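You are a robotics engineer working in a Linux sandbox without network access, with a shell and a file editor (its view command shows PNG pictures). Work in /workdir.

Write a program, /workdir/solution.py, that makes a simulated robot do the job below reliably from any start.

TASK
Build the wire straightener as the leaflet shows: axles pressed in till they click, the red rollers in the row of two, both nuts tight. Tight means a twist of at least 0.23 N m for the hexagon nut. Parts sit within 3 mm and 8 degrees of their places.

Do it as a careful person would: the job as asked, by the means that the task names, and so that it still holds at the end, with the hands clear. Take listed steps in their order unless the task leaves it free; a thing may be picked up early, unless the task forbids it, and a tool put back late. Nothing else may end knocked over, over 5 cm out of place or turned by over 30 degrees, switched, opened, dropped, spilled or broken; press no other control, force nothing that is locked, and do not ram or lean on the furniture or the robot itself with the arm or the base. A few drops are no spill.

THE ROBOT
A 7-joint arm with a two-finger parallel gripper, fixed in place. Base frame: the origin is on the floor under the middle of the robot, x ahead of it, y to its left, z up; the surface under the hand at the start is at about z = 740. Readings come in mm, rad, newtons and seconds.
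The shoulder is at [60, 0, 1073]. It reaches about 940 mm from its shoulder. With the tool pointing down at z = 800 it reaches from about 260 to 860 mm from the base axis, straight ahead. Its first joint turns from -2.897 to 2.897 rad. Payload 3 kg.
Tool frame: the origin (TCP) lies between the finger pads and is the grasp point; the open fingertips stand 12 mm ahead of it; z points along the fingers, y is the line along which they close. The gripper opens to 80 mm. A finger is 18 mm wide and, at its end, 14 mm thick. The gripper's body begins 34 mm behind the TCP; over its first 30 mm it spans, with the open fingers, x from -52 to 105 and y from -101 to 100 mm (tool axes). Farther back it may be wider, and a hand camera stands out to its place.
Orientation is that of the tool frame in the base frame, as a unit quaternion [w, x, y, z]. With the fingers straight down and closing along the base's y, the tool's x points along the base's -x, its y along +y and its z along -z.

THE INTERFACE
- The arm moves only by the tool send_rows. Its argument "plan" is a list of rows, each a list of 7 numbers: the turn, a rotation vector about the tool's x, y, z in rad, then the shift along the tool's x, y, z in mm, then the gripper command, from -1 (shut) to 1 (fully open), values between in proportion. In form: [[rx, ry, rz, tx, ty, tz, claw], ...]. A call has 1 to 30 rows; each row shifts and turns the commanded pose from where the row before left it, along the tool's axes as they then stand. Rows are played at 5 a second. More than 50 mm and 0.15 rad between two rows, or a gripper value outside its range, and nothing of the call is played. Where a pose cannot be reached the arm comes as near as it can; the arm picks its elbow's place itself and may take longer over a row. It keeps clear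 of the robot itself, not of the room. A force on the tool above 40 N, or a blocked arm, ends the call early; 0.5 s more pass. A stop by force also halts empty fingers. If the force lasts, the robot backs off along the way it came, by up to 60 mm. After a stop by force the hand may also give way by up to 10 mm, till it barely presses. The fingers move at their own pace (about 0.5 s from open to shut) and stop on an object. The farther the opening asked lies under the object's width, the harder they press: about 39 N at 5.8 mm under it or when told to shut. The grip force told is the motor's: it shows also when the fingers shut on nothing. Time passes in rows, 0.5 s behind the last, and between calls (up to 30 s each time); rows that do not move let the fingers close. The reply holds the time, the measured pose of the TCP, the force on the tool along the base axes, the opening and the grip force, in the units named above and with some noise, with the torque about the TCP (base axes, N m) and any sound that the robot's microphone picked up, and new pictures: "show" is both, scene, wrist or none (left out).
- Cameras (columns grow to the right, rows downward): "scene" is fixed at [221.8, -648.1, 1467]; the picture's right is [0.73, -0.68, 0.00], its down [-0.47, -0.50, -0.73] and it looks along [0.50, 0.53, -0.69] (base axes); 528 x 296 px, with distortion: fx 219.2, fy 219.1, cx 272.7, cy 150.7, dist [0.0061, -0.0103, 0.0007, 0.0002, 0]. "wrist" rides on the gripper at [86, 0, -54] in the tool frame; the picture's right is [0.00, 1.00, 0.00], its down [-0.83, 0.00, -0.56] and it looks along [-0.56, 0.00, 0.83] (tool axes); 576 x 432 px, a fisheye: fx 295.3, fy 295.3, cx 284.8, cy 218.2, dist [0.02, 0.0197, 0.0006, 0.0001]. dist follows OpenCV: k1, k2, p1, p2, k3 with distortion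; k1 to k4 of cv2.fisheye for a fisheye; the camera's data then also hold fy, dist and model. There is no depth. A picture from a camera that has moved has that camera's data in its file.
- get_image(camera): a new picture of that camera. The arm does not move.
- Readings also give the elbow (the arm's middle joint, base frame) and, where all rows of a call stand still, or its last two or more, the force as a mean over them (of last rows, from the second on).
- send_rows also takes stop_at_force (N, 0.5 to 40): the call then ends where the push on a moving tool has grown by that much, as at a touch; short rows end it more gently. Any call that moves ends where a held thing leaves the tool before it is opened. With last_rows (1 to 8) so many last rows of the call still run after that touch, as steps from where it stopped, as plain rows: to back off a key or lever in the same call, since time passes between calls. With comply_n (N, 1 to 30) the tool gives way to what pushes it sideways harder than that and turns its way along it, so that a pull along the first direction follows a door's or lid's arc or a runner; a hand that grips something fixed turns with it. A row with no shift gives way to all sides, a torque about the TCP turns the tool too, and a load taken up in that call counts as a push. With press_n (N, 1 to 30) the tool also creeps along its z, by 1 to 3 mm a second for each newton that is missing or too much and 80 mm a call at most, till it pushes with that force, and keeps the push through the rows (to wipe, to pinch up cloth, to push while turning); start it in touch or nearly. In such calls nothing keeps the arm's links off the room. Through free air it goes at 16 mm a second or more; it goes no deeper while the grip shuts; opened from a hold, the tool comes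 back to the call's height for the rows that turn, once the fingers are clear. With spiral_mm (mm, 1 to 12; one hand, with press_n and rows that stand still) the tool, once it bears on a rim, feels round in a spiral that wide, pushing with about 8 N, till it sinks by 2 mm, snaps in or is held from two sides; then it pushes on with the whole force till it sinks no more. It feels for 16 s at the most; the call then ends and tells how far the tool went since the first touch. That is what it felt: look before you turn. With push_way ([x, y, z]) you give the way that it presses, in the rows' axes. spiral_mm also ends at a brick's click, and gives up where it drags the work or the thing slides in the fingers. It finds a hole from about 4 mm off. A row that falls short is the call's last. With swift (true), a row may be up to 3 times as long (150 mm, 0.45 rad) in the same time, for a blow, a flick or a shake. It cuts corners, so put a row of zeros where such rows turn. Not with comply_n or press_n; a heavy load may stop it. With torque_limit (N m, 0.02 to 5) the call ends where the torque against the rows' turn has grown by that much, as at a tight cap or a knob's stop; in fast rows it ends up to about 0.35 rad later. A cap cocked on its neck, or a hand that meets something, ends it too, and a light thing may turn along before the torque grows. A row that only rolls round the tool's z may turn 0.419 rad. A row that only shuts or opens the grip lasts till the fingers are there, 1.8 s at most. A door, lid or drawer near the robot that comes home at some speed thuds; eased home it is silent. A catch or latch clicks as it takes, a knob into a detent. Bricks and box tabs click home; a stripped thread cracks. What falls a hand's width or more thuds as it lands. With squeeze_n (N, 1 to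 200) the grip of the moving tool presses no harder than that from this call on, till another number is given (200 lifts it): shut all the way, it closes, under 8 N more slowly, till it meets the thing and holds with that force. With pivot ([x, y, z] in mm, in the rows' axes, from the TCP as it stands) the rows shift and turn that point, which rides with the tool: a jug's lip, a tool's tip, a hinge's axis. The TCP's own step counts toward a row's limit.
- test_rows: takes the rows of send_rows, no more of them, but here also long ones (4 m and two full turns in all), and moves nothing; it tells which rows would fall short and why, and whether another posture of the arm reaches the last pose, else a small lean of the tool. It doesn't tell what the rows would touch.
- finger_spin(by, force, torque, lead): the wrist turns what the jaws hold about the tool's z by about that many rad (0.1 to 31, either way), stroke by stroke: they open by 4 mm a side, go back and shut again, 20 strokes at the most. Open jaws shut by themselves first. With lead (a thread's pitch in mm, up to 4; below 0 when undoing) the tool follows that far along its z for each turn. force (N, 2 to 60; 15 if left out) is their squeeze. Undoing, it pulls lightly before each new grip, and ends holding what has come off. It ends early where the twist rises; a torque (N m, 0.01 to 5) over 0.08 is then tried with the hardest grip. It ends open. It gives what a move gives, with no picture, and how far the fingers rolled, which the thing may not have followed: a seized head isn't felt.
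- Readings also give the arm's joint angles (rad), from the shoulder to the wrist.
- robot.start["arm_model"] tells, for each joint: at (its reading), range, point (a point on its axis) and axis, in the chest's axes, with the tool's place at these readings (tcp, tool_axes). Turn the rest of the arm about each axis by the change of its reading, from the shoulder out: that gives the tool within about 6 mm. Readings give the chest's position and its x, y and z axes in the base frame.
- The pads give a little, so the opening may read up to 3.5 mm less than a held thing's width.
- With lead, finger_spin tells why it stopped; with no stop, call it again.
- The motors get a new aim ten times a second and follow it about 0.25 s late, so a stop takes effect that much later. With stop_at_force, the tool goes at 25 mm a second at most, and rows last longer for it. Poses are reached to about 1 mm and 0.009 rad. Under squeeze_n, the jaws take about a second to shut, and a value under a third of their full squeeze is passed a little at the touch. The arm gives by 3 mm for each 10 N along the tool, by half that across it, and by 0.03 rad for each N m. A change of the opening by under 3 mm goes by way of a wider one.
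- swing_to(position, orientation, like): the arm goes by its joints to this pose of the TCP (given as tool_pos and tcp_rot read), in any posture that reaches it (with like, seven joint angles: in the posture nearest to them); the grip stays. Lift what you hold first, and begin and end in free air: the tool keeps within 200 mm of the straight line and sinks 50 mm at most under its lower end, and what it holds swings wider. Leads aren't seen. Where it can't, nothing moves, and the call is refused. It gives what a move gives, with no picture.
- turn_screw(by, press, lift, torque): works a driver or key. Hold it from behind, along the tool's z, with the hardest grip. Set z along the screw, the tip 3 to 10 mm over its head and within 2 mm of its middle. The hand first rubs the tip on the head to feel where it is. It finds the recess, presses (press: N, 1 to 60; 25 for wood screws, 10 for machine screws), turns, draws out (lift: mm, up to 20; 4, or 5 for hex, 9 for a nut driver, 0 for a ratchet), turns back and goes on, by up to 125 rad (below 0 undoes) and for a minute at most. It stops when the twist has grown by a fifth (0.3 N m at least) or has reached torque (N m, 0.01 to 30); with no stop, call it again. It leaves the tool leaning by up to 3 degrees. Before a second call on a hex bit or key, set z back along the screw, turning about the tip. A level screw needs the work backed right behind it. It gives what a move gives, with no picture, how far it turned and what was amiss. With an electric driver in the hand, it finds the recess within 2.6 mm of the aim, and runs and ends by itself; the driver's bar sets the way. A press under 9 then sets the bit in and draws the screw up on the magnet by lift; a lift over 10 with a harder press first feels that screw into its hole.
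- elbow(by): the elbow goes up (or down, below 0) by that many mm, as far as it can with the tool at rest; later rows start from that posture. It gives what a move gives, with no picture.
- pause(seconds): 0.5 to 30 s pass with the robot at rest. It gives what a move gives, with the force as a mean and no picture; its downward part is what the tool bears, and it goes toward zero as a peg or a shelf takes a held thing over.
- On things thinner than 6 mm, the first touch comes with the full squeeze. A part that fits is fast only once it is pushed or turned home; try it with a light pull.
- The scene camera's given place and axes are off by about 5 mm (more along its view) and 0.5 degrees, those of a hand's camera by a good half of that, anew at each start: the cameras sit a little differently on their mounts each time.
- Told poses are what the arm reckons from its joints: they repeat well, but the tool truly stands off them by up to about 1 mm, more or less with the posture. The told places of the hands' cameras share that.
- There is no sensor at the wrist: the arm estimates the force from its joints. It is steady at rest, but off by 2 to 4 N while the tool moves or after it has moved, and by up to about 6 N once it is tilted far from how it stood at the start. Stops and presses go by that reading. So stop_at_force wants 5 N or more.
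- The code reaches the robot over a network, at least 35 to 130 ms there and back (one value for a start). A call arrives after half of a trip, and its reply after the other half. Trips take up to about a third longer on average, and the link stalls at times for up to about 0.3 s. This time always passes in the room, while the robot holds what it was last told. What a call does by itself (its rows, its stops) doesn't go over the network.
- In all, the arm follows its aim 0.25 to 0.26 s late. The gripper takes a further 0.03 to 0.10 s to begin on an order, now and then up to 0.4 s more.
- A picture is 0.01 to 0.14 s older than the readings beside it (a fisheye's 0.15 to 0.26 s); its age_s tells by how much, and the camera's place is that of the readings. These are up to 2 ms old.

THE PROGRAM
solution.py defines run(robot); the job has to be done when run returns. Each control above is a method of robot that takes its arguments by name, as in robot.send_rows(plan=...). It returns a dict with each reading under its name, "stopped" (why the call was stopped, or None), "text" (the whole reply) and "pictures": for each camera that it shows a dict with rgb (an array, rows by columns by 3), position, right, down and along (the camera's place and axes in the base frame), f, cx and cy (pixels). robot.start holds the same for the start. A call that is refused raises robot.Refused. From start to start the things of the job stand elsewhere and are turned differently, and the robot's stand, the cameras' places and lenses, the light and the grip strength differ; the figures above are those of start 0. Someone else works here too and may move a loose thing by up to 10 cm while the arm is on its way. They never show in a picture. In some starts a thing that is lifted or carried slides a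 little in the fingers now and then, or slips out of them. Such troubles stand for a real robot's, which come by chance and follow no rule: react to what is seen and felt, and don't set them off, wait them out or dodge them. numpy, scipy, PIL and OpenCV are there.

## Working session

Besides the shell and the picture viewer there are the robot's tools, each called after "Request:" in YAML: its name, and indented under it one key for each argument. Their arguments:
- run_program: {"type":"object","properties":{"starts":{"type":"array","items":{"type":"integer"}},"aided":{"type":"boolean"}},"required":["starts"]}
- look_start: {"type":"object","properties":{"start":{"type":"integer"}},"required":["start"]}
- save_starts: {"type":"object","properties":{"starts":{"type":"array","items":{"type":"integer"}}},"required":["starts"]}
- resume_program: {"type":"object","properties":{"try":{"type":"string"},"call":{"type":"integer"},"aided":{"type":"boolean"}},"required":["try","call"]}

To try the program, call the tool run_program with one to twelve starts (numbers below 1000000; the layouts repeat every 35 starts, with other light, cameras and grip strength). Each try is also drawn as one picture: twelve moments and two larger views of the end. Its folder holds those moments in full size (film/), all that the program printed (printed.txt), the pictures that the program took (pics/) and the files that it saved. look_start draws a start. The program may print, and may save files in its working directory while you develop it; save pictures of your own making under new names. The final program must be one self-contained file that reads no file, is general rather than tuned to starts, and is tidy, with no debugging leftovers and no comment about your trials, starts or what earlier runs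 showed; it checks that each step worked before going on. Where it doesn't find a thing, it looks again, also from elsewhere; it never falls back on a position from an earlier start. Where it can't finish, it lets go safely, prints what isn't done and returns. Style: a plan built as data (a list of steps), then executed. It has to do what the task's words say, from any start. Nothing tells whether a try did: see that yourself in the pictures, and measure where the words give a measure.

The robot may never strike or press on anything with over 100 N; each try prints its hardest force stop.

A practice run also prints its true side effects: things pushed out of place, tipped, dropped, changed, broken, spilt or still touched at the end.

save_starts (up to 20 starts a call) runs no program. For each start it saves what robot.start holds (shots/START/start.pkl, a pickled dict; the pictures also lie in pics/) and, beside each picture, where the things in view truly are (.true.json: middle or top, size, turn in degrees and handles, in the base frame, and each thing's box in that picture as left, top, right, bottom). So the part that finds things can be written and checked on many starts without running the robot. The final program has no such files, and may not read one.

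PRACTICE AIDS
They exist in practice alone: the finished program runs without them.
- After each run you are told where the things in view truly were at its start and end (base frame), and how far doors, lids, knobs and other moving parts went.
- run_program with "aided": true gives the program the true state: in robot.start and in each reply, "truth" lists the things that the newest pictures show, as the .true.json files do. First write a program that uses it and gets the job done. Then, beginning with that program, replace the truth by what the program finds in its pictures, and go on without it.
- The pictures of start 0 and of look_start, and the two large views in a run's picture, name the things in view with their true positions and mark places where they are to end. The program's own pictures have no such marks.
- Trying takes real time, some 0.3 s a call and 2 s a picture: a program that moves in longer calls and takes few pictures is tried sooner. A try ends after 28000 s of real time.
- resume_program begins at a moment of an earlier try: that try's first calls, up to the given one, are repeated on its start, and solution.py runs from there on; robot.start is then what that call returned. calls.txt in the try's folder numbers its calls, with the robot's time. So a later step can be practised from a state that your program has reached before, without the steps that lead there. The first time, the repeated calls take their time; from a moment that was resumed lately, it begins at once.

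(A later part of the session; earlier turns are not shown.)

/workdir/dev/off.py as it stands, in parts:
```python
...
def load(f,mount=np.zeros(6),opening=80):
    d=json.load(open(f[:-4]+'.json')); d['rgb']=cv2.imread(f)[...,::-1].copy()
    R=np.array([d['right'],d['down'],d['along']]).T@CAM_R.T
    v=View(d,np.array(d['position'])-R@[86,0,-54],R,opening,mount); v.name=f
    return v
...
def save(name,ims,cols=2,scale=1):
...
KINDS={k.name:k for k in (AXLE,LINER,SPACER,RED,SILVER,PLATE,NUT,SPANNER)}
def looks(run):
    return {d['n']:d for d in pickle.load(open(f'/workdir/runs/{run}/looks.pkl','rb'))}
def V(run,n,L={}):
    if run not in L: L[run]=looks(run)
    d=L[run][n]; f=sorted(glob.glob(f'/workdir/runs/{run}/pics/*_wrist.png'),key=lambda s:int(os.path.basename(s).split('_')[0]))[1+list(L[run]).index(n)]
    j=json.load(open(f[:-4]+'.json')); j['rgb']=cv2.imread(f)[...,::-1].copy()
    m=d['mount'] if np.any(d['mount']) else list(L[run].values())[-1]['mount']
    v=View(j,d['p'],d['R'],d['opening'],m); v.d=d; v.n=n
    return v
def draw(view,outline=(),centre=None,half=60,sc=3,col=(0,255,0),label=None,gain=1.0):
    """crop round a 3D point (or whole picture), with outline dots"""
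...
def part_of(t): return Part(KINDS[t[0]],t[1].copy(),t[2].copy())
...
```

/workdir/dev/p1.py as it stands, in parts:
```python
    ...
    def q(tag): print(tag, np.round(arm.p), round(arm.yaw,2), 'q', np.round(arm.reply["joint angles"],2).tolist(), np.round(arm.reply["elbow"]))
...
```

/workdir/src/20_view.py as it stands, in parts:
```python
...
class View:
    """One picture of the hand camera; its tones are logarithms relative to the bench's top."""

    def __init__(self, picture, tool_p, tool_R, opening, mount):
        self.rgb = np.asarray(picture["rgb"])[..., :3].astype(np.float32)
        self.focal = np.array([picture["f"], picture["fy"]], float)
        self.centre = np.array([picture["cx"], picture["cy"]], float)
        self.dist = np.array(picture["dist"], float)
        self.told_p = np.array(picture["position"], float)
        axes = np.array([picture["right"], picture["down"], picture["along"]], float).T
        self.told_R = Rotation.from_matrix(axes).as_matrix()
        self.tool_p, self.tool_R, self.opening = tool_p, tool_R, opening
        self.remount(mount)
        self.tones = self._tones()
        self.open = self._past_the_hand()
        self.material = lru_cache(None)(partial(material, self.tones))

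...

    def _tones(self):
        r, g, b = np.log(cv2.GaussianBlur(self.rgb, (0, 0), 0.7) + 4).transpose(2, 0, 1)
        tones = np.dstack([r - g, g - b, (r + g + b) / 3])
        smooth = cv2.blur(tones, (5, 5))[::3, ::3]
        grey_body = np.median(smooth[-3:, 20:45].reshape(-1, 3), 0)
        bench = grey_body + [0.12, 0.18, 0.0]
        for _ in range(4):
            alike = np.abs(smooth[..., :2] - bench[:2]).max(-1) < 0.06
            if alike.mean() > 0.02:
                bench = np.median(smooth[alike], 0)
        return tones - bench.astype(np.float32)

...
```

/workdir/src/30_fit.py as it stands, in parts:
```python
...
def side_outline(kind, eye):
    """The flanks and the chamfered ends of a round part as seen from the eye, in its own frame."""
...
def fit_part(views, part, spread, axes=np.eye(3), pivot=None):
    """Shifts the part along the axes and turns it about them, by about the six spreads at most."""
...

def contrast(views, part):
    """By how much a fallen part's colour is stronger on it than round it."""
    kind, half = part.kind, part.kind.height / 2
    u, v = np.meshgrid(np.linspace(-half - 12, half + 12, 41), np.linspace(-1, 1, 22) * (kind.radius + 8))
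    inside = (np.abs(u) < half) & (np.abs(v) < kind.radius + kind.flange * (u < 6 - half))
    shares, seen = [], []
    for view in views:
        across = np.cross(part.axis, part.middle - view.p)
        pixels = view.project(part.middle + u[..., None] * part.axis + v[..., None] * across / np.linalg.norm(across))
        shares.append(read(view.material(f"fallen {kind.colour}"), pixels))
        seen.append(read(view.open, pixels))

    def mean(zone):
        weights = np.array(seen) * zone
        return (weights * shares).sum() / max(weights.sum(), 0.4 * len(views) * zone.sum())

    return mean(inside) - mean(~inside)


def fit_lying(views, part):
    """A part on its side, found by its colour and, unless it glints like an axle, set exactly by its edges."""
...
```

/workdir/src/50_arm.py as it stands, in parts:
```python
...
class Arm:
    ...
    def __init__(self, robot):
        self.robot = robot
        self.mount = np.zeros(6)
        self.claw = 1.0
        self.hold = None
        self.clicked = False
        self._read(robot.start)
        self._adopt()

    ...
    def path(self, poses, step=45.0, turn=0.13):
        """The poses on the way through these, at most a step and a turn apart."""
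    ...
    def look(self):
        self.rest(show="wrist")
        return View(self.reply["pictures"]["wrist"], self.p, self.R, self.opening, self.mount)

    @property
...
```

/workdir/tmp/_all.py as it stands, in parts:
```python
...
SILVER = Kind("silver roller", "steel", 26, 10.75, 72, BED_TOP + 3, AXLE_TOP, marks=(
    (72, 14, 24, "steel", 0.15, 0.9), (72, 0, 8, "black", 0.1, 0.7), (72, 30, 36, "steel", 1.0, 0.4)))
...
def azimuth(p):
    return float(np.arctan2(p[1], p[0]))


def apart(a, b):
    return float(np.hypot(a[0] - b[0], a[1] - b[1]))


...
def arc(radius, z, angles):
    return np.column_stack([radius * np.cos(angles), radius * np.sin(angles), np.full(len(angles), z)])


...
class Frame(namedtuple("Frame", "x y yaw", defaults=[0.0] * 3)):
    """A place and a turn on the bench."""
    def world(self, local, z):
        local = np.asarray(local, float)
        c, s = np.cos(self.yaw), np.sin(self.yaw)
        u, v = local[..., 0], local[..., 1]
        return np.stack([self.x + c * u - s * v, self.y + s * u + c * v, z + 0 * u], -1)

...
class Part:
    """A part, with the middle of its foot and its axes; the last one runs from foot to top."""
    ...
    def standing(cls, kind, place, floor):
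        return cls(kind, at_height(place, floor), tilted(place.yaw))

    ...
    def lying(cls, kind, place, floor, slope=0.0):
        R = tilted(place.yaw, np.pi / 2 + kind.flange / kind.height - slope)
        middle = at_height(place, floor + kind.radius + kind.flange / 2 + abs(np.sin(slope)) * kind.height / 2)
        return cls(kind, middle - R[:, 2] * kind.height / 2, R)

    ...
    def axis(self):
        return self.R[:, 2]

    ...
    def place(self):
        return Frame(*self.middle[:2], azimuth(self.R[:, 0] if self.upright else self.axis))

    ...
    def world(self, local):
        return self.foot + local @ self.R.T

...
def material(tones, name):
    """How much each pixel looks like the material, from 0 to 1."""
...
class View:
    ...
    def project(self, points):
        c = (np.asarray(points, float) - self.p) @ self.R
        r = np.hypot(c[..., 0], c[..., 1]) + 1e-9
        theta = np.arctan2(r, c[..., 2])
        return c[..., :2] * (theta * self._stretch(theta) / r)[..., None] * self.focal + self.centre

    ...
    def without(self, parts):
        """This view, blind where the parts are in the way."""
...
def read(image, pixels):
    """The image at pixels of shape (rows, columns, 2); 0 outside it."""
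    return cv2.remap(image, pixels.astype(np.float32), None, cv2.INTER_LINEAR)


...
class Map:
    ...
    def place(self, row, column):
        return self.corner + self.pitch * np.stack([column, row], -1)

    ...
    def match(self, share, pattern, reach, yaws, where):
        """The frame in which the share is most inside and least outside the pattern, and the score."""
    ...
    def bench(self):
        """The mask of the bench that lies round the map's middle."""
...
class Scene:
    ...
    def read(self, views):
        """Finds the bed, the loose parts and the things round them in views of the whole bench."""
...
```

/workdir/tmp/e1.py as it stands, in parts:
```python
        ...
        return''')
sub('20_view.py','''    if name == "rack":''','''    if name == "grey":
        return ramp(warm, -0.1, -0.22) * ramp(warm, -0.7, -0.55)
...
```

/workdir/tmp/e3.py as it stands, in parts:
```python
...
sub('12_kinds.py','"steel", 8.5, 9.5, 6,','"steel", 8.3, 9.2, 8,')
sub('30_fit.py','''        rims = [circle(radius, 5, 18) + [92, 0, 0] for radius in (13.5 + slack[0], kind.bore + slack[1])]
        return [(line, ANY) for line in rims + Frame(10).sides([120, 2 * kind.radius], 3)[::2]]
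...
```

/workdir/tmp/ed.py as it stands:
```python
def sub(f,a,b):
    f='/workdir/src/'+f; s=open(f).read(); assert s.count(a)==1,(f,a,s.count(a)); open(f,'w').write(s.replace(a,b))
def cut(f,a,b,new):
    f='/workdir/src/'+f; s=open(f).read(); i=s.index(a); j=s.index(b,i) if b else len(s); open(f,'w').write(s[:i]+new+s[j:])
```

```bash
cd /workdir && cat > tmp/t40.py <<'P'
exec(open('/workdir/dev/off.py').read())
import re
cv2.setNumThreads(1)
def cases(two=True):
    C=[]
    for f in sorted(glob.glob('runs/0[123]*/log.txt')):
        r=f.split('/')[1]
        if int(r[:3])<18 or not os.path.exists(f'runs/{r}/looks.pkl'): continue
        for l in open(f):
            m=re.match(r'fit_lying \[\[([V\d ]+)\] ([a-z ]+)@\(([-\d.,]+)\)(z\d+)?ax\S+\] -> \[[a-z ]+@\(([-\d.,]+)\)\S* ([-\d.]+)\]',l)
            if not m: continue
            ns=[int(x[1:]) for x in m[1].split()]
            if (abs(ns[0]-ns[-1])<=2 and len(ns)==2 and 'inspect' in looks(r)[ns[0]]['who'])!=two: continue
            g=[float(x) for x in m[3].split(',')]; o=[float(x) for x in m[5].split(',')]
            C.append((r,ns,m[2],Frame(g[0],g[1],np.radians(g[2])),float(m[4][1:]) if m[4] else 740.,o,float(m[6])))
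    return C
if __name__=='__main__':
    C=cases(); pickle.dump([(*c[:3],tuple(c[3]),*c[4:]) for c in C],open('tmp/ly.pkl','wb'))
    from collections import Counter
    print(Counter(c[2] for c in C))
    for c in C:
        if 'roller' in c[2]: print(c[0],c[1],c[2],np.round(c[3],1),c[5],c[6])
P
python3 tmp/t40.py
```

```text
Counter({'silver roller': 13, 'axle': 10, 'bronze liner': 10, 'spacer tube': 3, 'red roller': 3})
030_start16 [315, 313] red roller [758.  222.2   1.6] [758.0, 222.2, 91.9] 0.82
030_start16 [335, 333] red roller [681.7  -6.6  -0.5] [688.2, -14.3, -29.4] 0.65
030_start16 [356, 354] red roller [680.8  -5.6   2.1] [674.9, 0.5, 120.3] 0.65
030_start16 [521, 519] silver roller [543.9 262.3   1.8] [541.1, 272.5, 101.3] 0.55
030_start16 [539, 537] silver roller [674.   -5.9  -0.5] [643.1, 0.6, -5.4] 0.54
030_start16 [572, 570] silver roller [675.8 -12.8  -0.1] [656.7, -15.9, -24.3] 0.2
030_start16 [654, 652] silver roller [675.2 -26.1   2.8] [681.3, -19.2, 147.5] 0.37
030_start16 [701, 699] silver roller [673.8 -11.9   0.1] [662.3, -21.3, 45.0] 0.2
030_start16 [728, 726] silver roller [676.8 -14.6   2.6] [681.3, -19.7, 147.1] 0.4
030_start16 [755, 753] silver roller [676.5 -21.3  -3.1] [696.9, -3.8, -153.1] 0.47
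030_start16 [790, 788] silver roller [630.9 -45.1  -0.4] [617.0, -40.7, -9.3] 0.2
030_start16 [817, 815] silver roller [637.6 -46.9   0.1] [627.2, -42.3, 12.4] 0.06
030_start16 [844, 842] silver roller [634.2 -55.8   3. ] [646.3, -52.0, 156.9] 0.39
030_start16 [871, 869] silver roller [630.9 -45.1  -0.4] [617.2, -44.5, -9.5] 0.17
030_start16 [925, 923] silver roller [634.5 -56.7   3. ] [644.7, -50.4, 161.4] 0.43
030_start16 [952, 950] silver roller [631.1 -45.1  -0.4] [615.4, -40.5, -9.5] 0.18
```

```bash
cd /workdir && python3 - <<'P'
import sys; sys.path.insert(0,'tmp')
from ed import *
cut('30_fit.py','def contrast(','    def mean(zone)','''def contrast(views, part):
    """By how much a fallen part's colour is stronger on it than round it; a steel end only mirrors the bench."""
    kind, half = part.kind, part.kind.height / 2
    u, v = np.meshgrid(np.linspace(-half - 12, half + 12, 41), np.linspace(-1, 1, 22) * (kind.radius + 8))
    inside = (np.abs(u) < half) & (np.abs(v) < kind.radius + kind.flange * (u < 6 - half))
    shares, seen = [], []
    for view in views:
        eye = view.p - part.middle
        across = np.cross(part.axis, eye)
        axes = np.array([part.axis, across, np.cross(across, part.axis)])
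        bulge = np.sqrt(np.maximum(kind.radius ** 2 - v ** 2, 0))
        if kind.colour != "steel" and abs(eye @ part.axis) > half:
            bulge *= np.clip(-u / half * np.sign(eye @ part.axis), -1, 1)
        pixels = view.project(part.middle + np.dstack([u, v, bulge]) @ (axes.T / np.linalg.norm(axes, axis=1)).T)
        shares.append(read(view.material(f"fallen {kind.colour}"), pixels))
        seen.append(read(view.open, pixels))

''')
P
cat > tmp/t41.py <<'P'
exec(open('/workdir/dev/off.py').read())
cv2.setNumThreads(1)
C=pickle.load(open('tmp/ly.pkl','rb'))
ims=[]
for r,ns,k,g,fl,o,so in C:
    if ('roller' in k)!=(sys.argv[1]=='r'): continue
    Vs=[V(r,n) for n in ns]; p=Part.lying(KINDS[k],Frame(*g),fl)
    known=[part_of(t) for t in Vs[0].d['parts']]; known=[q for q in known if apart(q.middle,p.middle)>15]
    Vs=[v.without(known) for v in Vs]
    t0=time.time(); f,s=fit_lying(Vs,p); t=time.time()-t0
    e=fit_part(Vs,f,[.01,.01,0,0,0,0]).support
    eo=fit_part(Vs,Part.lying(KINDS[k],Frame(o[0],o[1],np.radians(o[2])),fl),[.01,.01,0,0,0,0]).support
    print(r[4:],ns[0],k[:6],'old',o,so,round(eo,2),'new',np.round([*f.place[:2],np.degrees(f.place.yaw)],1),round(s,2),round(e,2),'ax',round(f.axis[2],2),round(t,1),flush=True)
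    v=Vs[0]; ims.append(draw(v,[(f.world(l),0) for l,_ in side_outline(f.kind,(v.p-f.foot)@f.R)],f.middle,80,1.5,gain=1.2))
save('tmp/'+sys.argv[1]+'.png',ims,6)
P
python3 tmp/t41.py r > tmp/r.txt & python3 tmp/t41.py o; wait; cat tmp/r.txt
```

```text
start2 175 axle old [450.5, -262.2, 65.1] 0.58 0.6 new [ 455.1 -265.2   72.2] 0.58 0.57 ax 0.0 0.2
start2 379 bronze old [440.5, -249.5, 45.0] 0.82 0.83 new [ 440.5 -249.5   45. ] 0.93 0.84 ax -0.08 0.2
start2 399 bronze old [538.6, -131.2, 127.6] 0.73 0.38 new [ 539.3 -131.3  127.2] 0.96 0.87 ax -0.08 0.2
start2 452 bronze old [539.2, -130.8, 127.0] 0.73 0.75 new [ 539.2 -130.8  127. ] 0.94 0.74 ax -0.08 0.2
start2 470 bronze old [666.7, -13.0, -179.7] 0.71 0.61 new [ 666.8  -12.9 -179.4] 0.74 0.59 ax -0.08 0.2
start3 413 axle old [691.7, 311.5, 127.1] 0.62 0.62 new [688.8 308.  127.3] 0.53 0.78 ax 0.0 0.1
start3 468 axle old [403.3, 494.9, -149.8] 0.83 0.85 new [ 402.3  493.  -149.6] 0.64 0.36 ax 0.0 0.1
start3 1151 spacer old [401.1, 159.3, 8.1] 0.82 0.91 new [401.2 159.1   8. ] 0.96 0.94 ax 0.0 0.2
start10 268 bronze old [151.4, 711.9, 113.5] 0.9 0.78 new [151.4 711.9 113.5] 0.95 0.78 ax -0.08 0.2
start10 289 bronze old [52.9, 685.5, -120.5] 0.66 0.74 new [  52.9  685.5 -120.5] 0.76 0.75 ax -0.08 0.2
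start10 324 bronze old [52.8, 684.1, -119.3] 0.62 0.74 new [  52.9  684.1 -119.3] 0.74 0.72 ax -0.08 0.2
start10 361 bronze old [123.2, 643.2, -143.6] 0.75 0.76 new [ 123.2  643.2 -143.6] 0.83 0.76 ax -0.08 0.2
start14 278 bronze old [292.8, 550.9, -140.2] 0.59 0.3 new [297.2 555.7  37.5] 0.6 0.34 ax -0.08 0.2
start14 325 bronze old [49.9, 695.1, 176.6] 0.77 0.73 new [ 50.  695.2 176.7] 0.86 0.73 ax -0.08 0.2
start8 77 axle old [142.0, 659.3, 29.3] 0.75 0.34 new [138.3 658.7  29.2] 0.73 0.54 ax 0.0 0.1
start8 90 axle old [137.9, 667.1, 30.4] 0.73 0.48 new [134.7 667.   30.3] 0.71 0.48 ax 0.0 0.1
start8 103 axle old [142.9, 658.0, 29.6] 0.71 0.53 new [142.5 659.9  29.6] 0.69 0.22 ax 0.0 0.1
start8 116 axle old [174.9, 677.4, 29.9] 0.74 0.16 new [171.9 677.5  29.2] 0.71 0.38 ax 0.0 0.1
start8 129 axle old [143.2, 658.9, 30.3] 0.72 0.54 new [140.6 659.1  30.2] 0.7 0.57 ax 0.0 0.2
start8 135 axle old [137.7, 654.6, 30.7] 0.59 0.19 new [141.1 658.2  30.4] 0.57 0.57 ax 0.0 0.1
start8 205 axle old [135.2, 646.5, 178.5] 0.74 0.38 new [128.5 645.4 178.7] 0.71 0.32 ax 0.0 0.1
start21 312 spacer old [269.2, 306.4, 50.8] 0.77 0.72 new [269.2 306.4  50.8] 0.77 0.71 ax 0.0 0.2
start21 330 spacer old [87.4, 528.4, 59.5] 0.84 0.76 new [ 87.2 528.5  59.9] 0.89 0.8 ax 0.0 0.2
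start16 315 red ro old [758.0, 222.2, 91.9] 0.82 0.71 new [757.9 222.2  92. ] 0.89 0.72 ax 0.0 0.1
start16 335 red ro old [688.2, -14.3, -29.4] 0.65 0.67 new [676.2  -7.6 -29.7] 0.88 0.84 ax 0.0 0.2
start16 356 red ro old [674.9, 0.5, 120.3] 0.65 0.58 new [681.6 -10.8 119.9] 0.81 0.77 ax 0.0 0.2
start16 521 silver old [541.1, 272.5, 101.3] 0.55 0.25 new [543.4 263.1 103.1] 0.59 0.65 ax 0.0 0.2
start16 539 silver old [643.1, 0.6, -5.4] 0.54 0.26 new [668.9 -11.7 -29.7] 0.56 0.76 ax 0.0 0.2
start16 572 silver old [656.7, -15.9, -24.3] 0.2 0.27 new [668.2 -20.8 -22.6] 0.18 0.27 ax 0.0 0.1
start16 654 silver old [681.3, -19.2, 147.5] 0.37 0.29 new [669.3 -11.5 152.4] 0.4 0.64 ax 0.0 0.2
start16 701 silver old [662.3, -21.3, 45.0] 0.2 0.21 new [669.4  -8.2  48.2] 0.19 0.19 ax 0.0 0.1
start16 728 silver old [681.3, -19.7, 147.1] 0.4 0.27 new [669.1 -11.3 152.6] 0.47 0.65 ax 0.0 0.2
start16 755 silver old [696.9, -3.8, -153.1] 0.47 0.34 new [664.8 -22.4 179. ] 0.44 0.42 ax 0.0 0.2
start16 790 silver old [617.0, -40.7, -9.3] 0.2 0.23 new [634.  -39.5  -5. ] 0.2 0.32 ax 0.0 0.1
start16 817 silver old [627.2, -42.3, 12.4] 0.06 0.37 new [608.5 -77.6  53.1] 0.17 0.22 ax 0.0 0.1
start16 844 silver old [646.3, -52.0, 156.9] 0.39 0.35 new [630.5 -45.2 156. ] 0.43 0.67 ax 0.0 0.2
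start16 871 silver old [617.2, -44.5, -9.5] 0.17 0.24 new [638.5 -43.1  -0.8] 0.16 0.3 ax 0.0 0.1
start16 925 silver old [644.7, -50.4, 161.4] 0.43 0.34 new [630.4 -45.3 156.6] 0.48 0.66 ax 0.0 0.2
start16 952 silver old [615.4, -40.5, -9.5] 0.18 0.26 new [638.9 -44.6  -1.3] 0.18 0.26 ax 0.0 0.1
```

```bash
cd /workdir && rm -f tmp/a.png; cat > tmp/t42.py <<'P'
exec(open('/workdir/dev/off.py').read())
ims=[];ms=[]
for n,c in ((539,(669.1,-11.5,152)),(572,(669.1,-11.5,152)),(654,(669.1,-11.5,152)),(790,(630.5,-45.2,156)),(521,(543.4,263.1,103.1))):
    v=V('030_start16',n); f=Part.lying(SILVER,Frame(c[0],c[1],np.radians(c[2])),740)
    ims.append(draw(v,[(f.world(l),0) for l,_ in side_outline(f.kind,(v.p-f.foot)@f.R)],f.middle,70,1.8,gain=1.2))
    rgb=v.rgb; v.rgb=np.dstack([v.material('fallen steel')*255]*3); ms.append(draw(v,(),f.middle,70,1.8))
    print(n,round(contrast([v],f),2))
save('tmp/a.png',ims+ms,5)
P
python3 tmp/t42.py
```

```text
539 0.5
572 0.11
654 0.37
790 0.19
521 0.58
```

View /workdir/tmp/a.png

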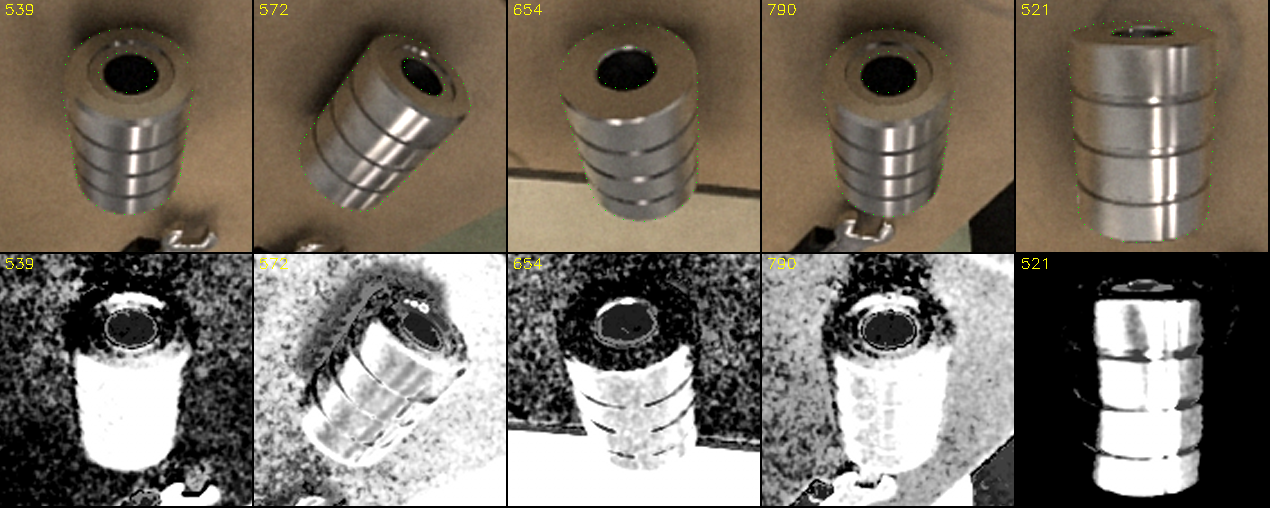

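```bash
cd /workdir && rm -f tmp/a.png; cat > tmp/t43.py <<'P'
exec(open('/workdir/dev/off.py').read())
ims=[];ms=[]
def ref(v):
    r, g, b = np.log(cv2.GaussianBlur(v.rgb, (0, 0), 0.7) + 4).transpose(2, 0, 1)
    t = np.dstack([r - g, g - b, (r + g + b) / 3]); sm=cv2.blur(t,(5,5))[::3,::3]
    return (t-v.tones)[0,0], np.median(sm[-3:, 20:45].reshape(-1, 3), 0)
for n in (500,502,504,506,519,521,537,539,570,572,652,654,788,790):
    v=V('030_start16',n); print(n,*ref(v))
for n in (539,572,654,790):
    v=V('030_start16',n)
    ims.append(draw(v,sc=.55)); v.rgb=np.dstack([v.material('bench')*255]*3); ms.append(draw(v,sc=.55))
save('tmp/a.png',ims+ms,4)
P
python3 tmp/t43.py
```

```text
500 [0.18 0.27 4.58] [0.07 0.07 4.95]
502 [0.18 0.26 4.61] [0.07 0.07 4.97]
504 [0.18 0.25 4.59] [0.07 0.08 4.85]
506 [0.18 0.26 4.61] [0.07 0.08 4.86]
519 [0.18 0.26 4.54] [0.09 0.13 4.59]
521 [0.18 0.26 4.61] [0.09 0.12 4.66]
537 [0.19 0.28 4.49] [0.11 0.2  4.53]
539 [0.21 0.35 3.59] [0.12 0.2  4.49]
570 [0.26 0.38 4.41] [0.14 0.2  4.41]
572 [0.26 0.38 4.27] [0.14 0.2  4.27]
652 [0.19 0.28 4.5 ] [0.12 0.19 4.35]
654 [0.24 0.37 4.33] [0.12 0.19 4.33]
788 [0.25 0.38 4.43] [0.13 0.2  4.43]
790 [0.21 0.39 3.25] [0.12 0.2  4.51]
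```

View /workdir/tmp/a.png

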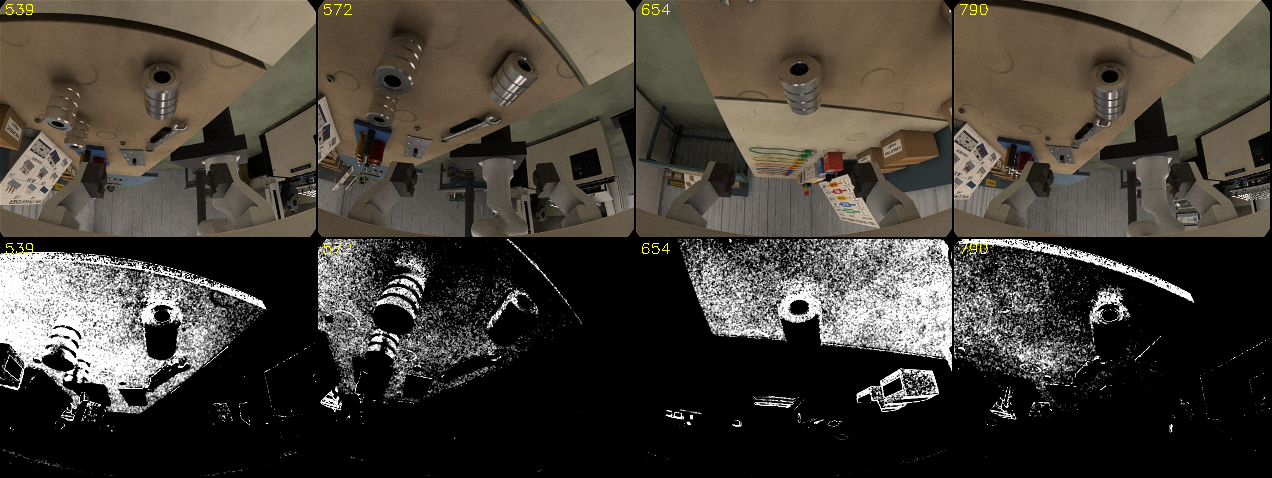

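```bash
cd /workdir && cat > tmp/t44.py <<'P'
import glob,cv2,numpy as np,os,sys
np.set_printoptions(precision=2,suppress=True,linewidth=160)
cv2.setNumThreads(1)
def sm(f):
    r, g, b = np.log(cv2.GaussianBlur(cv2.imread(f)[...,::-1].astype(np.float32), (0, 0), 0.7) + 4).transpose(2, 0, 1)
    return cv2.blur(np.dstack([r - g, g - b, (r + g + b) / 3]),(5,5))[::3,::3]
def grey(s): return np.median(s[-3:, 20:45].reshape(-1, 3), 0)
def seek(s,bench):
    for _ in range(4):
        alike = np.abs(s[..., :2] - bench[:2]).max(-1) < 0.06
        if alike.mean() > 0.02: bench = np.median(s[alike], 0)
    return bench
for r in sorted(glob.glob('runs/025*')+glob.glob('runs/026*')+glob.glob('runs/027*')+glob.glob('runs/030*'))[int(sys.argv[1])::2]:
    F=sorted(glob.glob(r+'/pics/*_wrist.png'),key=lambda s:int(os.path.basename(s).split('_')[0]))[1:]
    if len(F)<16: continue
    S=[sm(f) for f in F[:16]+F[16::3]]; g0=grey(S[0])+[.12,.18,0]
    old=np.array([seek(s,grey(s)+[.12,.18,0]) for s in S]); new=np.array([seek(s,g0) for s in S]); m=np.median(old,0)
    def bad(a): d=np.abs(a-m); return int((d[:,:2].max(1)>.045).sum()),int((d[:,2]>.3).sum())
    print(r[5:],len(S),'bench',m,'seed-bench',g0-m,'old',bad(old),'new',bad(new),'Lsd',new[:,2].std().round(2))
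P
python3 tmp/t44.py 0 > tmp/r.txt & python3 tmp/t44.py 1; wait; cat tmp/r.txt
```

```text
025_start11 77 bench [0.11 0.2  4.77] seed-bench [ 0.01 -0.01  0.31] old (0, 0) new (0, 0) Lsd 0.06
025_start13 54 bench [0.15 0.19 4.53] seed-bench [ 0.   -0.    0.11] old (1, 1) new (0, 0) Lsd 0.08
025_start8 27 bench [0.17 0.23 4.65] seed-bench [ 0.   -0.01  0.73] old (0, 0) new (0, 0) Lsd 0.1
026_start51 16 bench [0.18 0.21 4.63] seed-bench [ 0.   -0.    0.09] old (0, 0) new (0, 0) Lsd 0.08
026_start53 16 bench [0.15 0.25 4.57] seed-bench [ 0.   -0.01  0.31] old (0, 0) new (0, 0) Lsd 0.07
026_start55 16 bench [0.2  0.25 4.62] seed-bench [ 0.   -0.01  0.2 ] old (0, 0) new (0, 0) Lsd 0.06
026_start57 16 bench [0.19 0.24 4.62] seed-bench [ 0.01 -0.01  0.2 ] old (0, 0) new (0, 0) Lsd 0.07
026_start59 17 bench [0.13 0.2  4.58] seed-bench [ 0.   -0.01  0.35] old (0, 0) new (0, 0) Lsd 0.05
027_start61 16 bench [0.1  0.17 4.6 ] seed-bench [ 0.01 -0.01  0.4 ] old (0, 0) new (0, 0) Lsd 0.03
027_start63 17 bench [0.1  0.18 4.37] seed-bench [ 0.   -0.01  0.03] old (0, 0) new (0, 0) Lsd 0.1
027_start65 16 bench [0.2  0.28 4.4 ] seed-bench [-0.   -0.02  0.2 ] old (0, 0) new (0, 0) Lsd 0.08
027_start67 16 bench [0.09 0.14 4.95] seed-bench [0.01 0.   0.14] old (0, 0) new (0, 0) Lsd 0.06
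027_start69 17 bench [0.08 0.2  4.6 ] seed-bench [ 0.01 -0.    0.13] old (0, 0) new (0, 0) Lsd 0.07
030_start16 108 bench [0.18 0.26 4.59] seed-bench [ 0.   -0.01  0.3 ] old (8, 1) new (0, 0) Lsd 0.07
030_start18 45 bench [0.16 0.23 4.47] seed-bench [ 0.   -0.01  0.55] old (0, 0) new (0, 0) Lsd 0.07
030_start20 46 bench [0.16 0.23 4.41] seed-bench [ 0.01 -0.02  0.34] old (0, 0) new (0, 0) Lsd 0.05
030_start22 51 bench [0.22 0.25 4.31] seed-bench [-0.   -0.03  0.56] old (1, 0) new (0, 0) Lsd 0.07
025_start10 63 bench [0.14 0.22 4.6 ] seed-bench [0.01 0.   0.09] old (0, 0) new (0, 0) Lsd 0.06
025_start12 41 bench [0.08 0.15 4.61] seed-bench [ 0.01 -0.    0.52] old (0, 0) new (0, 0) Lsd 0.05
025_start14 50 bench [0.13 0.19 4.57] seed-bench [ 0.01 -0.02  0.5 ] old (0, 0) new (0, 0) Lsd 0.06
026_start50 16 bench [0.13 0.18 4.68] seed-bench [ 0.   -0.01  0.18] old (0, 0) new (0, 0) Lsd 0.05
026_start52 16 bench [0.16 0.24 4.52] seed-bench [ 0.01 -0.01  0.17] old (0, 0) new (0, 0) Lsd 0.05
026_start54 16 bench [0.16 0.19 4.67] seed-bench [ 0.01 -0.01  0.23] old (0, 0) new (0, 0) Lsd 0.06
026_start56 16 bench [0.15 0.21 4.75] seed-bench [ 0.01 -0.01  0.13] old (0, 0) new (0, 0) Lsd 0.06
026_start58 17 bench [0.17 0.21 4.74] seed-bench [ 0.01 -0.01  0.41] old (0, 0) new (0, 0) Lsd 0.07
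027_start60 17 bench [0.11 0.17 4.65] seed-bench [ 0.01 -0.01  0.45] old (0, 0) new (0, 0) Lsd 0.06
027_start62 16 bench [0.13 0.18 4.5 ] seed-bench [ 0.01 -0.01  0.4 ] old (0, 0) new (0, 0) Lsd 0.07
027_start64 16 bench [0.15 0.24 4.61] seed-bench [ 0.   -0.    0.06] old (0, 0) new (0, 0) Lsd 0.07
027_start66 16 bench [0.14 0.21 4.61] seed-bench [0.01 0.   0.34] old (0, 0) new (0, 0) Lsd 0.05
027_start68 16 bench [0.2  0.24 4.62] seed-bench [ 0.   -0.01  0.34] old (0, 0) new (0, 0) Lsd 0.06
030_start15 80 bench [0.15 0.17 4.36] seed-bench [ 0.01 -0.01  0.24] old (0, 0) new (0, 0) Lsd 0.08
030_start17 71 bench [0.12 0.19 4.76] seed-bench [ 0.01 -0.02  0.4 ] old (0, 0) new (0, 0) Lsd 0.06
030_start19 38 bench [0.16 0.19 4.61] seed-bench [-0.   -0.01  0.35] old (0, 0) new (0, 0) Lsd 0.04
030_start21 51 bench [0.14 0.17 4.6 ] seed-bench [ 0.   -0.01  0.42] old (0, 0) new (0, 0) Lsd 0.06
030_start46 61 bench [0.13 0.22 4.58] seed-bench [ 0.01 -0.01  0.35] old (0, 0) new (0, 0) Lsd 0.08
```

```bash
cd /workdir && python3 - <<'P'
import sys; sys.path.insert(0,'tmp')
from ed import *
sub('20_view.py','def __init__(self, picture, tool_p, tool_R, opening, mount):','def __init__(self, picture, tool_p, tool_R, opening, mount, bench):')
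sub('20_view.py','        self.tones = self._tones()\n','        self.tones, self.bench = self._tones(bench)\n')
sub('20_view.py','    def _tones(self):\n','    def _tones(self, bench):\n        """The tones and the bench\'s own, which is sought near the given one or else near the gripper\'s grey."""\n')
sub('20_view.py','''        grey_body = np.median(smooth[-3:, 20:45].reshape(-1, 3), 0)
        bench = grey_body + [0.12, 0.18, 0.0]
''','''        if bench is None:
            bench = np.median(smooth[-3:, 20:45].reshape(-1, 3), 0) + [0.12, 0.18, 0.0]
''')
sub('20_view.py','return tones - bench.astype(np.float32)','return tones - bench.astype(np.float32), bench')
sub('50_arm.py','''        return View(self.reply["pictures"]["wrist"], self.p, self.R, self.opening, self.mount)
''','''        view = View(self.reply["pictures"]["wrist"], self.p, self.R, self.opening, self.mount, self.bench)
        if self.bench is None:
            self.bench = view.bench
        return view
''')
sub('50_arm.py','        self.mount = np.zeros(6)\n','        self.mount = np.zeros(6)\n        self.bench = None\n')
s=open('dev/off.py').read()
s=s.replace("R,opening,mount); v.name","R,opening,mount,None); v.name")
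s=s.replace("def V(run,n,L={}):","_BE={}\ndef V(run,n,L={}):")
s=s.replace("    v=View(j,d['p'],d['R'],d['opening'],m); v.d=d; v.n=n\n","    n0=list(L[run])[0]\n    if n!=n0 and run not in _BE: V(run,n0)\n    v=View(j,d['p'],d['R'],d['opening'],m,_BE.get(run)); v.d=d; v.n=n\n    _BE.setdefault(run,v.bench)\n")
open('dev/off.py','w').write(s)
P
python3 tmp/t41.py r; grep -E "^fit_standing \[\[V[0-9]+ V[0-9]+\] (red|silver|spacer)" runs/030_start16/log.txt | cut -c1-130
rm -f tmp/a.png; cat > tmp/t45.py <<'P'
exec(open('/workdir/dev/off.py').read())
import re
ims=[]
for r in ('030_start16','030_start21'):
  for l in open(f'runs/{r}/log.txt'):
    m=re.match(r'fit_standing \[\[V(\d+) V(\d+)\] (red roller|silver roller|spacer tube)@.*-> \[[a-z ]+@\(([-\d.,]+)\)',l)
    if m and abs(int(m[1])-int(m[2]))==2 and 'inspect' in looks(r)[int(m[1])]['who'] and (r[-2:]=='16' or m[3][1]=='p'):
        c=[float(x) for x in m[4].split(',')]; v=V(r,int(m[1])); k=KINDS[m[3]]; h=80 if k.radius>20 else 50
        ims.append(draw(v,(),[c[0],c[1],740+k.height],h,130/h,gain=1.3 if k.radius>20 else 2.5))
save('tmp/a.png',ims,5)
P
python3 tmp/t45.py
```

```text
start16 315 red ro old [758.0, 222.2, 91.9] 0.82 0.71 new [757.9 222.2  92. ] 0.89 0.72 ax 0.0 0.1
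start16 335 red ro old [688.2, -14.3, -29.4] 0.65 0.67 new [676.2  -7.6 -29.7] 0.87 0.84 ax 0.0 0.2
start16 356 red ro old [674.9, 0.5, 120.3] 0.65 0.58 new [681.6 -10.8 119.9] 0.81 0.77 ax 0.0 0.2
start16 521 silver old [541.1, 272.5, 101.3] 0.55 0.25 new [543.4 263.1 103.1] 0.59 0.65 ax 0.0 0.2
start16 539 silver old [643.1, 0.6, -5.4] 0.54 0.26 new [669.  -11.8 -29.8] 0.54 0.76 ax 0.0 0.2
start16 572 silver old [656.7, -15.9, -24.3] 0.2 0.27 new [670.  -11.1 -27.8] 0.57 0.74 ax 0.0 0.2
start16 654 silver old [681.3, -19.2, 147.5] 0.37 0.29 new [669.3 -11.5 152.4] 0.47 0.64 ax 0.0 0.2
start16 701 silver old [662.3, -21.3, 45.0] 0.2 0.21 new [669.8 -11.1 -27.6] 0.52 0.79 ax 0.0 0.2
start16 728 silver old [681.3, -19.7, 147.1] 0.4 0.27 new [669.1 -11.3 152.6] 0.47 0.65 ax 0.0 0.2
start16 755 silver old [696.9, -3.8, -153.1] 0.47 0.34 new [664.8 -22.4 179. ] 0.44 0.42 ax 0.0 0.2
start16 790 silver old [617.0, -40.7, -9.3] 0.2 0.23 new [629.8 -45.1 -24. ] 0.53 0.76 ax 0.0 0.2
start16 817 silver old [627.2, -42.3, 12.4] 0.06 0.37 new [635.2 -38.2  -5.8] 0.41 0.38 ax 0.0 0.2
start16 844 silver old [646.3, -52.0, 156.9] 0.39 0.35 new [630.5 -45.3 156. ] 0.47 0.67 ax 0.0 0.2
start16 871 silver old [617.2, -44.5, -9.5] 0.17 0.24 new [629.7 -45.4 -24. ] 0.53 0.77 ax 0.0 0.1
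start16 925 silver old [644.7, -50.4, 161.4] 0.43 0.34 new [630.4 -45.3 156.6] 0.49 0.65 ax 0.0 0.2
start16 952 silver old [615.4, -40.5, -9.5] 0.18 0.26 new [630.  -45.4 -24. ] 0.52 0.77 ax 0.0 0.1
fit_standing [[V241 V239] spacer tube@(205.4,751.9,0.0)] -> [spacer tube@(205.5,752.3,0.0) 0.82]  
fit_standing [[V261 V259] spacer tube@(-8.6,497.9,0.0)] -> [spacer tube@(-10.2,498.2,0.0) 0.84]  
fit_standing [[V281 V279] red roller@(755.4,269.9,0.0)] -> [red roller@(756.1,269.3,0.0) 0.92]  
fit_standing [[V376 V374] red roller@(673.8,-6.2,120.0)] -> [red roller@(673.7,-5.9,120.0) 0.73]  
fit_standing [[V412 V410] red roller@(677.4,-6.1,0.0)] -> [red roller@(677.5,-7.8,0.0) 0.78]  
fit_standing [[V433 V431] red roller@(583.4,335.9,0.0)] -> [red roller@(582.9,336.0,0.0) 0.87]  
fit_standing [[V466 V464] red roller@(525.4,329.9,0.0)] -> [red roller@(525.2,329.2,0.0) 0.87]  
fit_standing [[V486 V484] silver roller@(563.4,155.9,0.0)] -> [silver roller@(565.1,155.5,0.0) 0.80]  
fit_standing [[V581 V583] silver roller@(735.4,135.9,0.0)] -> [silver roller@(737.3,136.5,0.0) 0.80]  
fit_standing [[V598 V596] silver roller@(735.4,135.9,0.0)] -> [silver roller@(736.9,136.5,0.0) 0.81]  
fit_standing [[V618 V616] silver roller@(647.4,219.9,0.0)] -> [silver roller@(648.7,220.4,0.0) 0.81]  
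fit_standing [[V681 V679] silver roller@(655.4,219.9,0.0)] -> [silver roller@(654.8,220.1,0.0) 0.82]  
fit_standing [[V779 V781] silver roller@(465.4,839.9,0.0)] -> [silver roller@(468.8,842.8,0.0) 0.37]  
fit_standing [[V860 V862] silver roller@(465.4,839.9,0.0)] -> [silver roller@(467.9,847.6,0.0) 0.33]  
fit_standing [[V898 V896] silver roller@(542.2,535.0,0.0)] -> [silver roller@(546.1,533.2,0.0) 0.30]  
fit_standing [[V941 V943] silver roller@(465.4,839.9,0.0)] -> [silver roller@(468.6,845.4,0.0) 0.38]  
```

View /workdir/tmp/a.png

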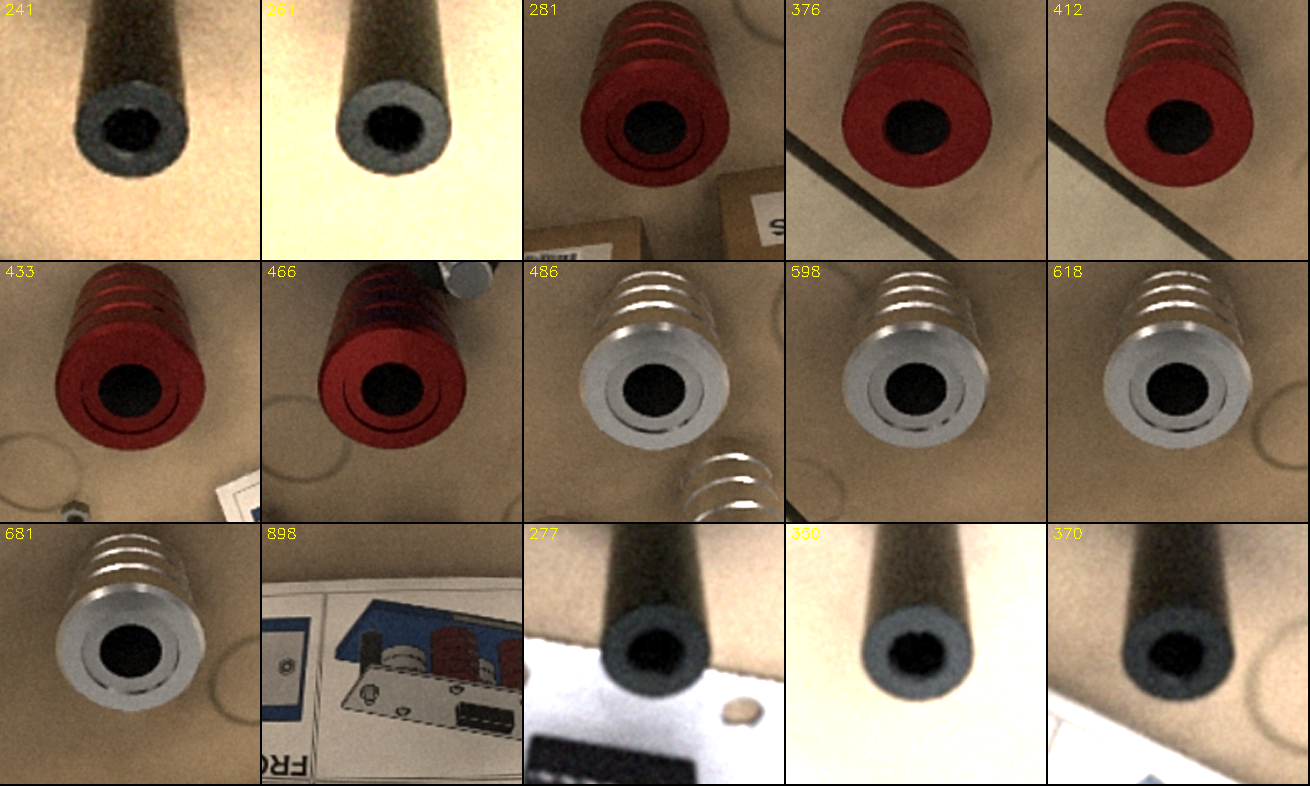

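```bash
cd /workdir && cat > tmp/t46.py <<'P'
exec(open('/workdir/dev/off.py').read())
import re
cv2.setNumThreads(1)
def prof(v,f,radii):
    eye=(v.p-f.foot)@f.R; a=azimuth(eye)+np.pi+np.linspace(-1.3,1.3,40)
    pts=np.array([f.world(arc(r,f.kind.height,a)) for r in radii])
    return read(np.ascontiguousarray(v.tones[...,2]),v.project(pts))
P=[];out=[]
for lg in sorted(glob.glob('runs/025*/log.txt')+glob.glob('runs/030*/log.txt')):
  r=lg.split('/')[1]; row=[]
  for l in open(lg):
    m=re.match(r'fit_standing \[\[V(\d+) V(\d+)\] (red roller|silver roller)@.*-> \[[a-z ]+@\(([-\d.,]+)\)\S* ([\d.]+)',l)
    if m and float(m[5])>.45 and 'inspect' in looks(r)[int(m[1])]['who']:
        c=[float(x) for x in m[4].split(',')]; f=Part.standing(KINDS[m[3]],Frame(c[0],c[1],0),740); s=[]
        for n in (int(m[1]),int(m[2])):
            p=prof(V(r,n),f,np.arange(13,23.1,.5)); P.append(p.mean(1)-np.median(p.mean(1)))
            q=p.mean(1); s.append(min(q[:4].mean(),q[-6:-2].mean())-q[5:14].min())
        row.append(f'{m[3][0]}{np.mean(s):.2f}')
  print(r,' '.join(row))
print(np.mean(P,0))
P
python3 tmp/t46.py
```

```text
025_start10 r0.54 r0.54 s0.22 s0.23 s0.22
025_start11 r0.74 r0.68 s0.30 s0.30 s0.24 s0.31
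025_start12 r0.56 r0.55 s0.24 s0.25 s0.27
025_start13 r0.43 r0.44 s0.14 s0.14 s0.19
025_start14 r0.53 r0.59 s0.33 s0.29 s0.37
025_start8 
030_start15 r0.35 r0.35 s0.14 s0.14 s0.12
030_start16 r0.54 r0.01 r-0.00 r0.63 r0.73 s0.29 s0.21 s0.25 s0.20
030_start17 r0.37 r0.44 s0.20 s0.10 s0.21
030_start18 r0.70 r0.57 s0.32 s0.25 s0.28
030_start19 r0.55 r0.62 s0.27 s0.28 s0.32
030_start20 r0.63 r0.52 s0.27 s0.31 s0.32 s0.26
030_start21 r0.46 r0.44 s0.18 s0.31 s0.19
030_start22 r0.41 r0.42 r0.39 r0.51 s0.11 s0.12 s0.13
030_start46 r0.54 r0.51 r0.59 r0.49 s0.16 s0.29 s0.16
[-0.05 -0.05 -0.06 -0.09 -0.16 -0.27 -0.39 -0.4  -0.27 -0.11 -0.01  0.04  0.06  0.06  0.05  0.05  0.05  0.05  0.05  0.05  0.05]
```

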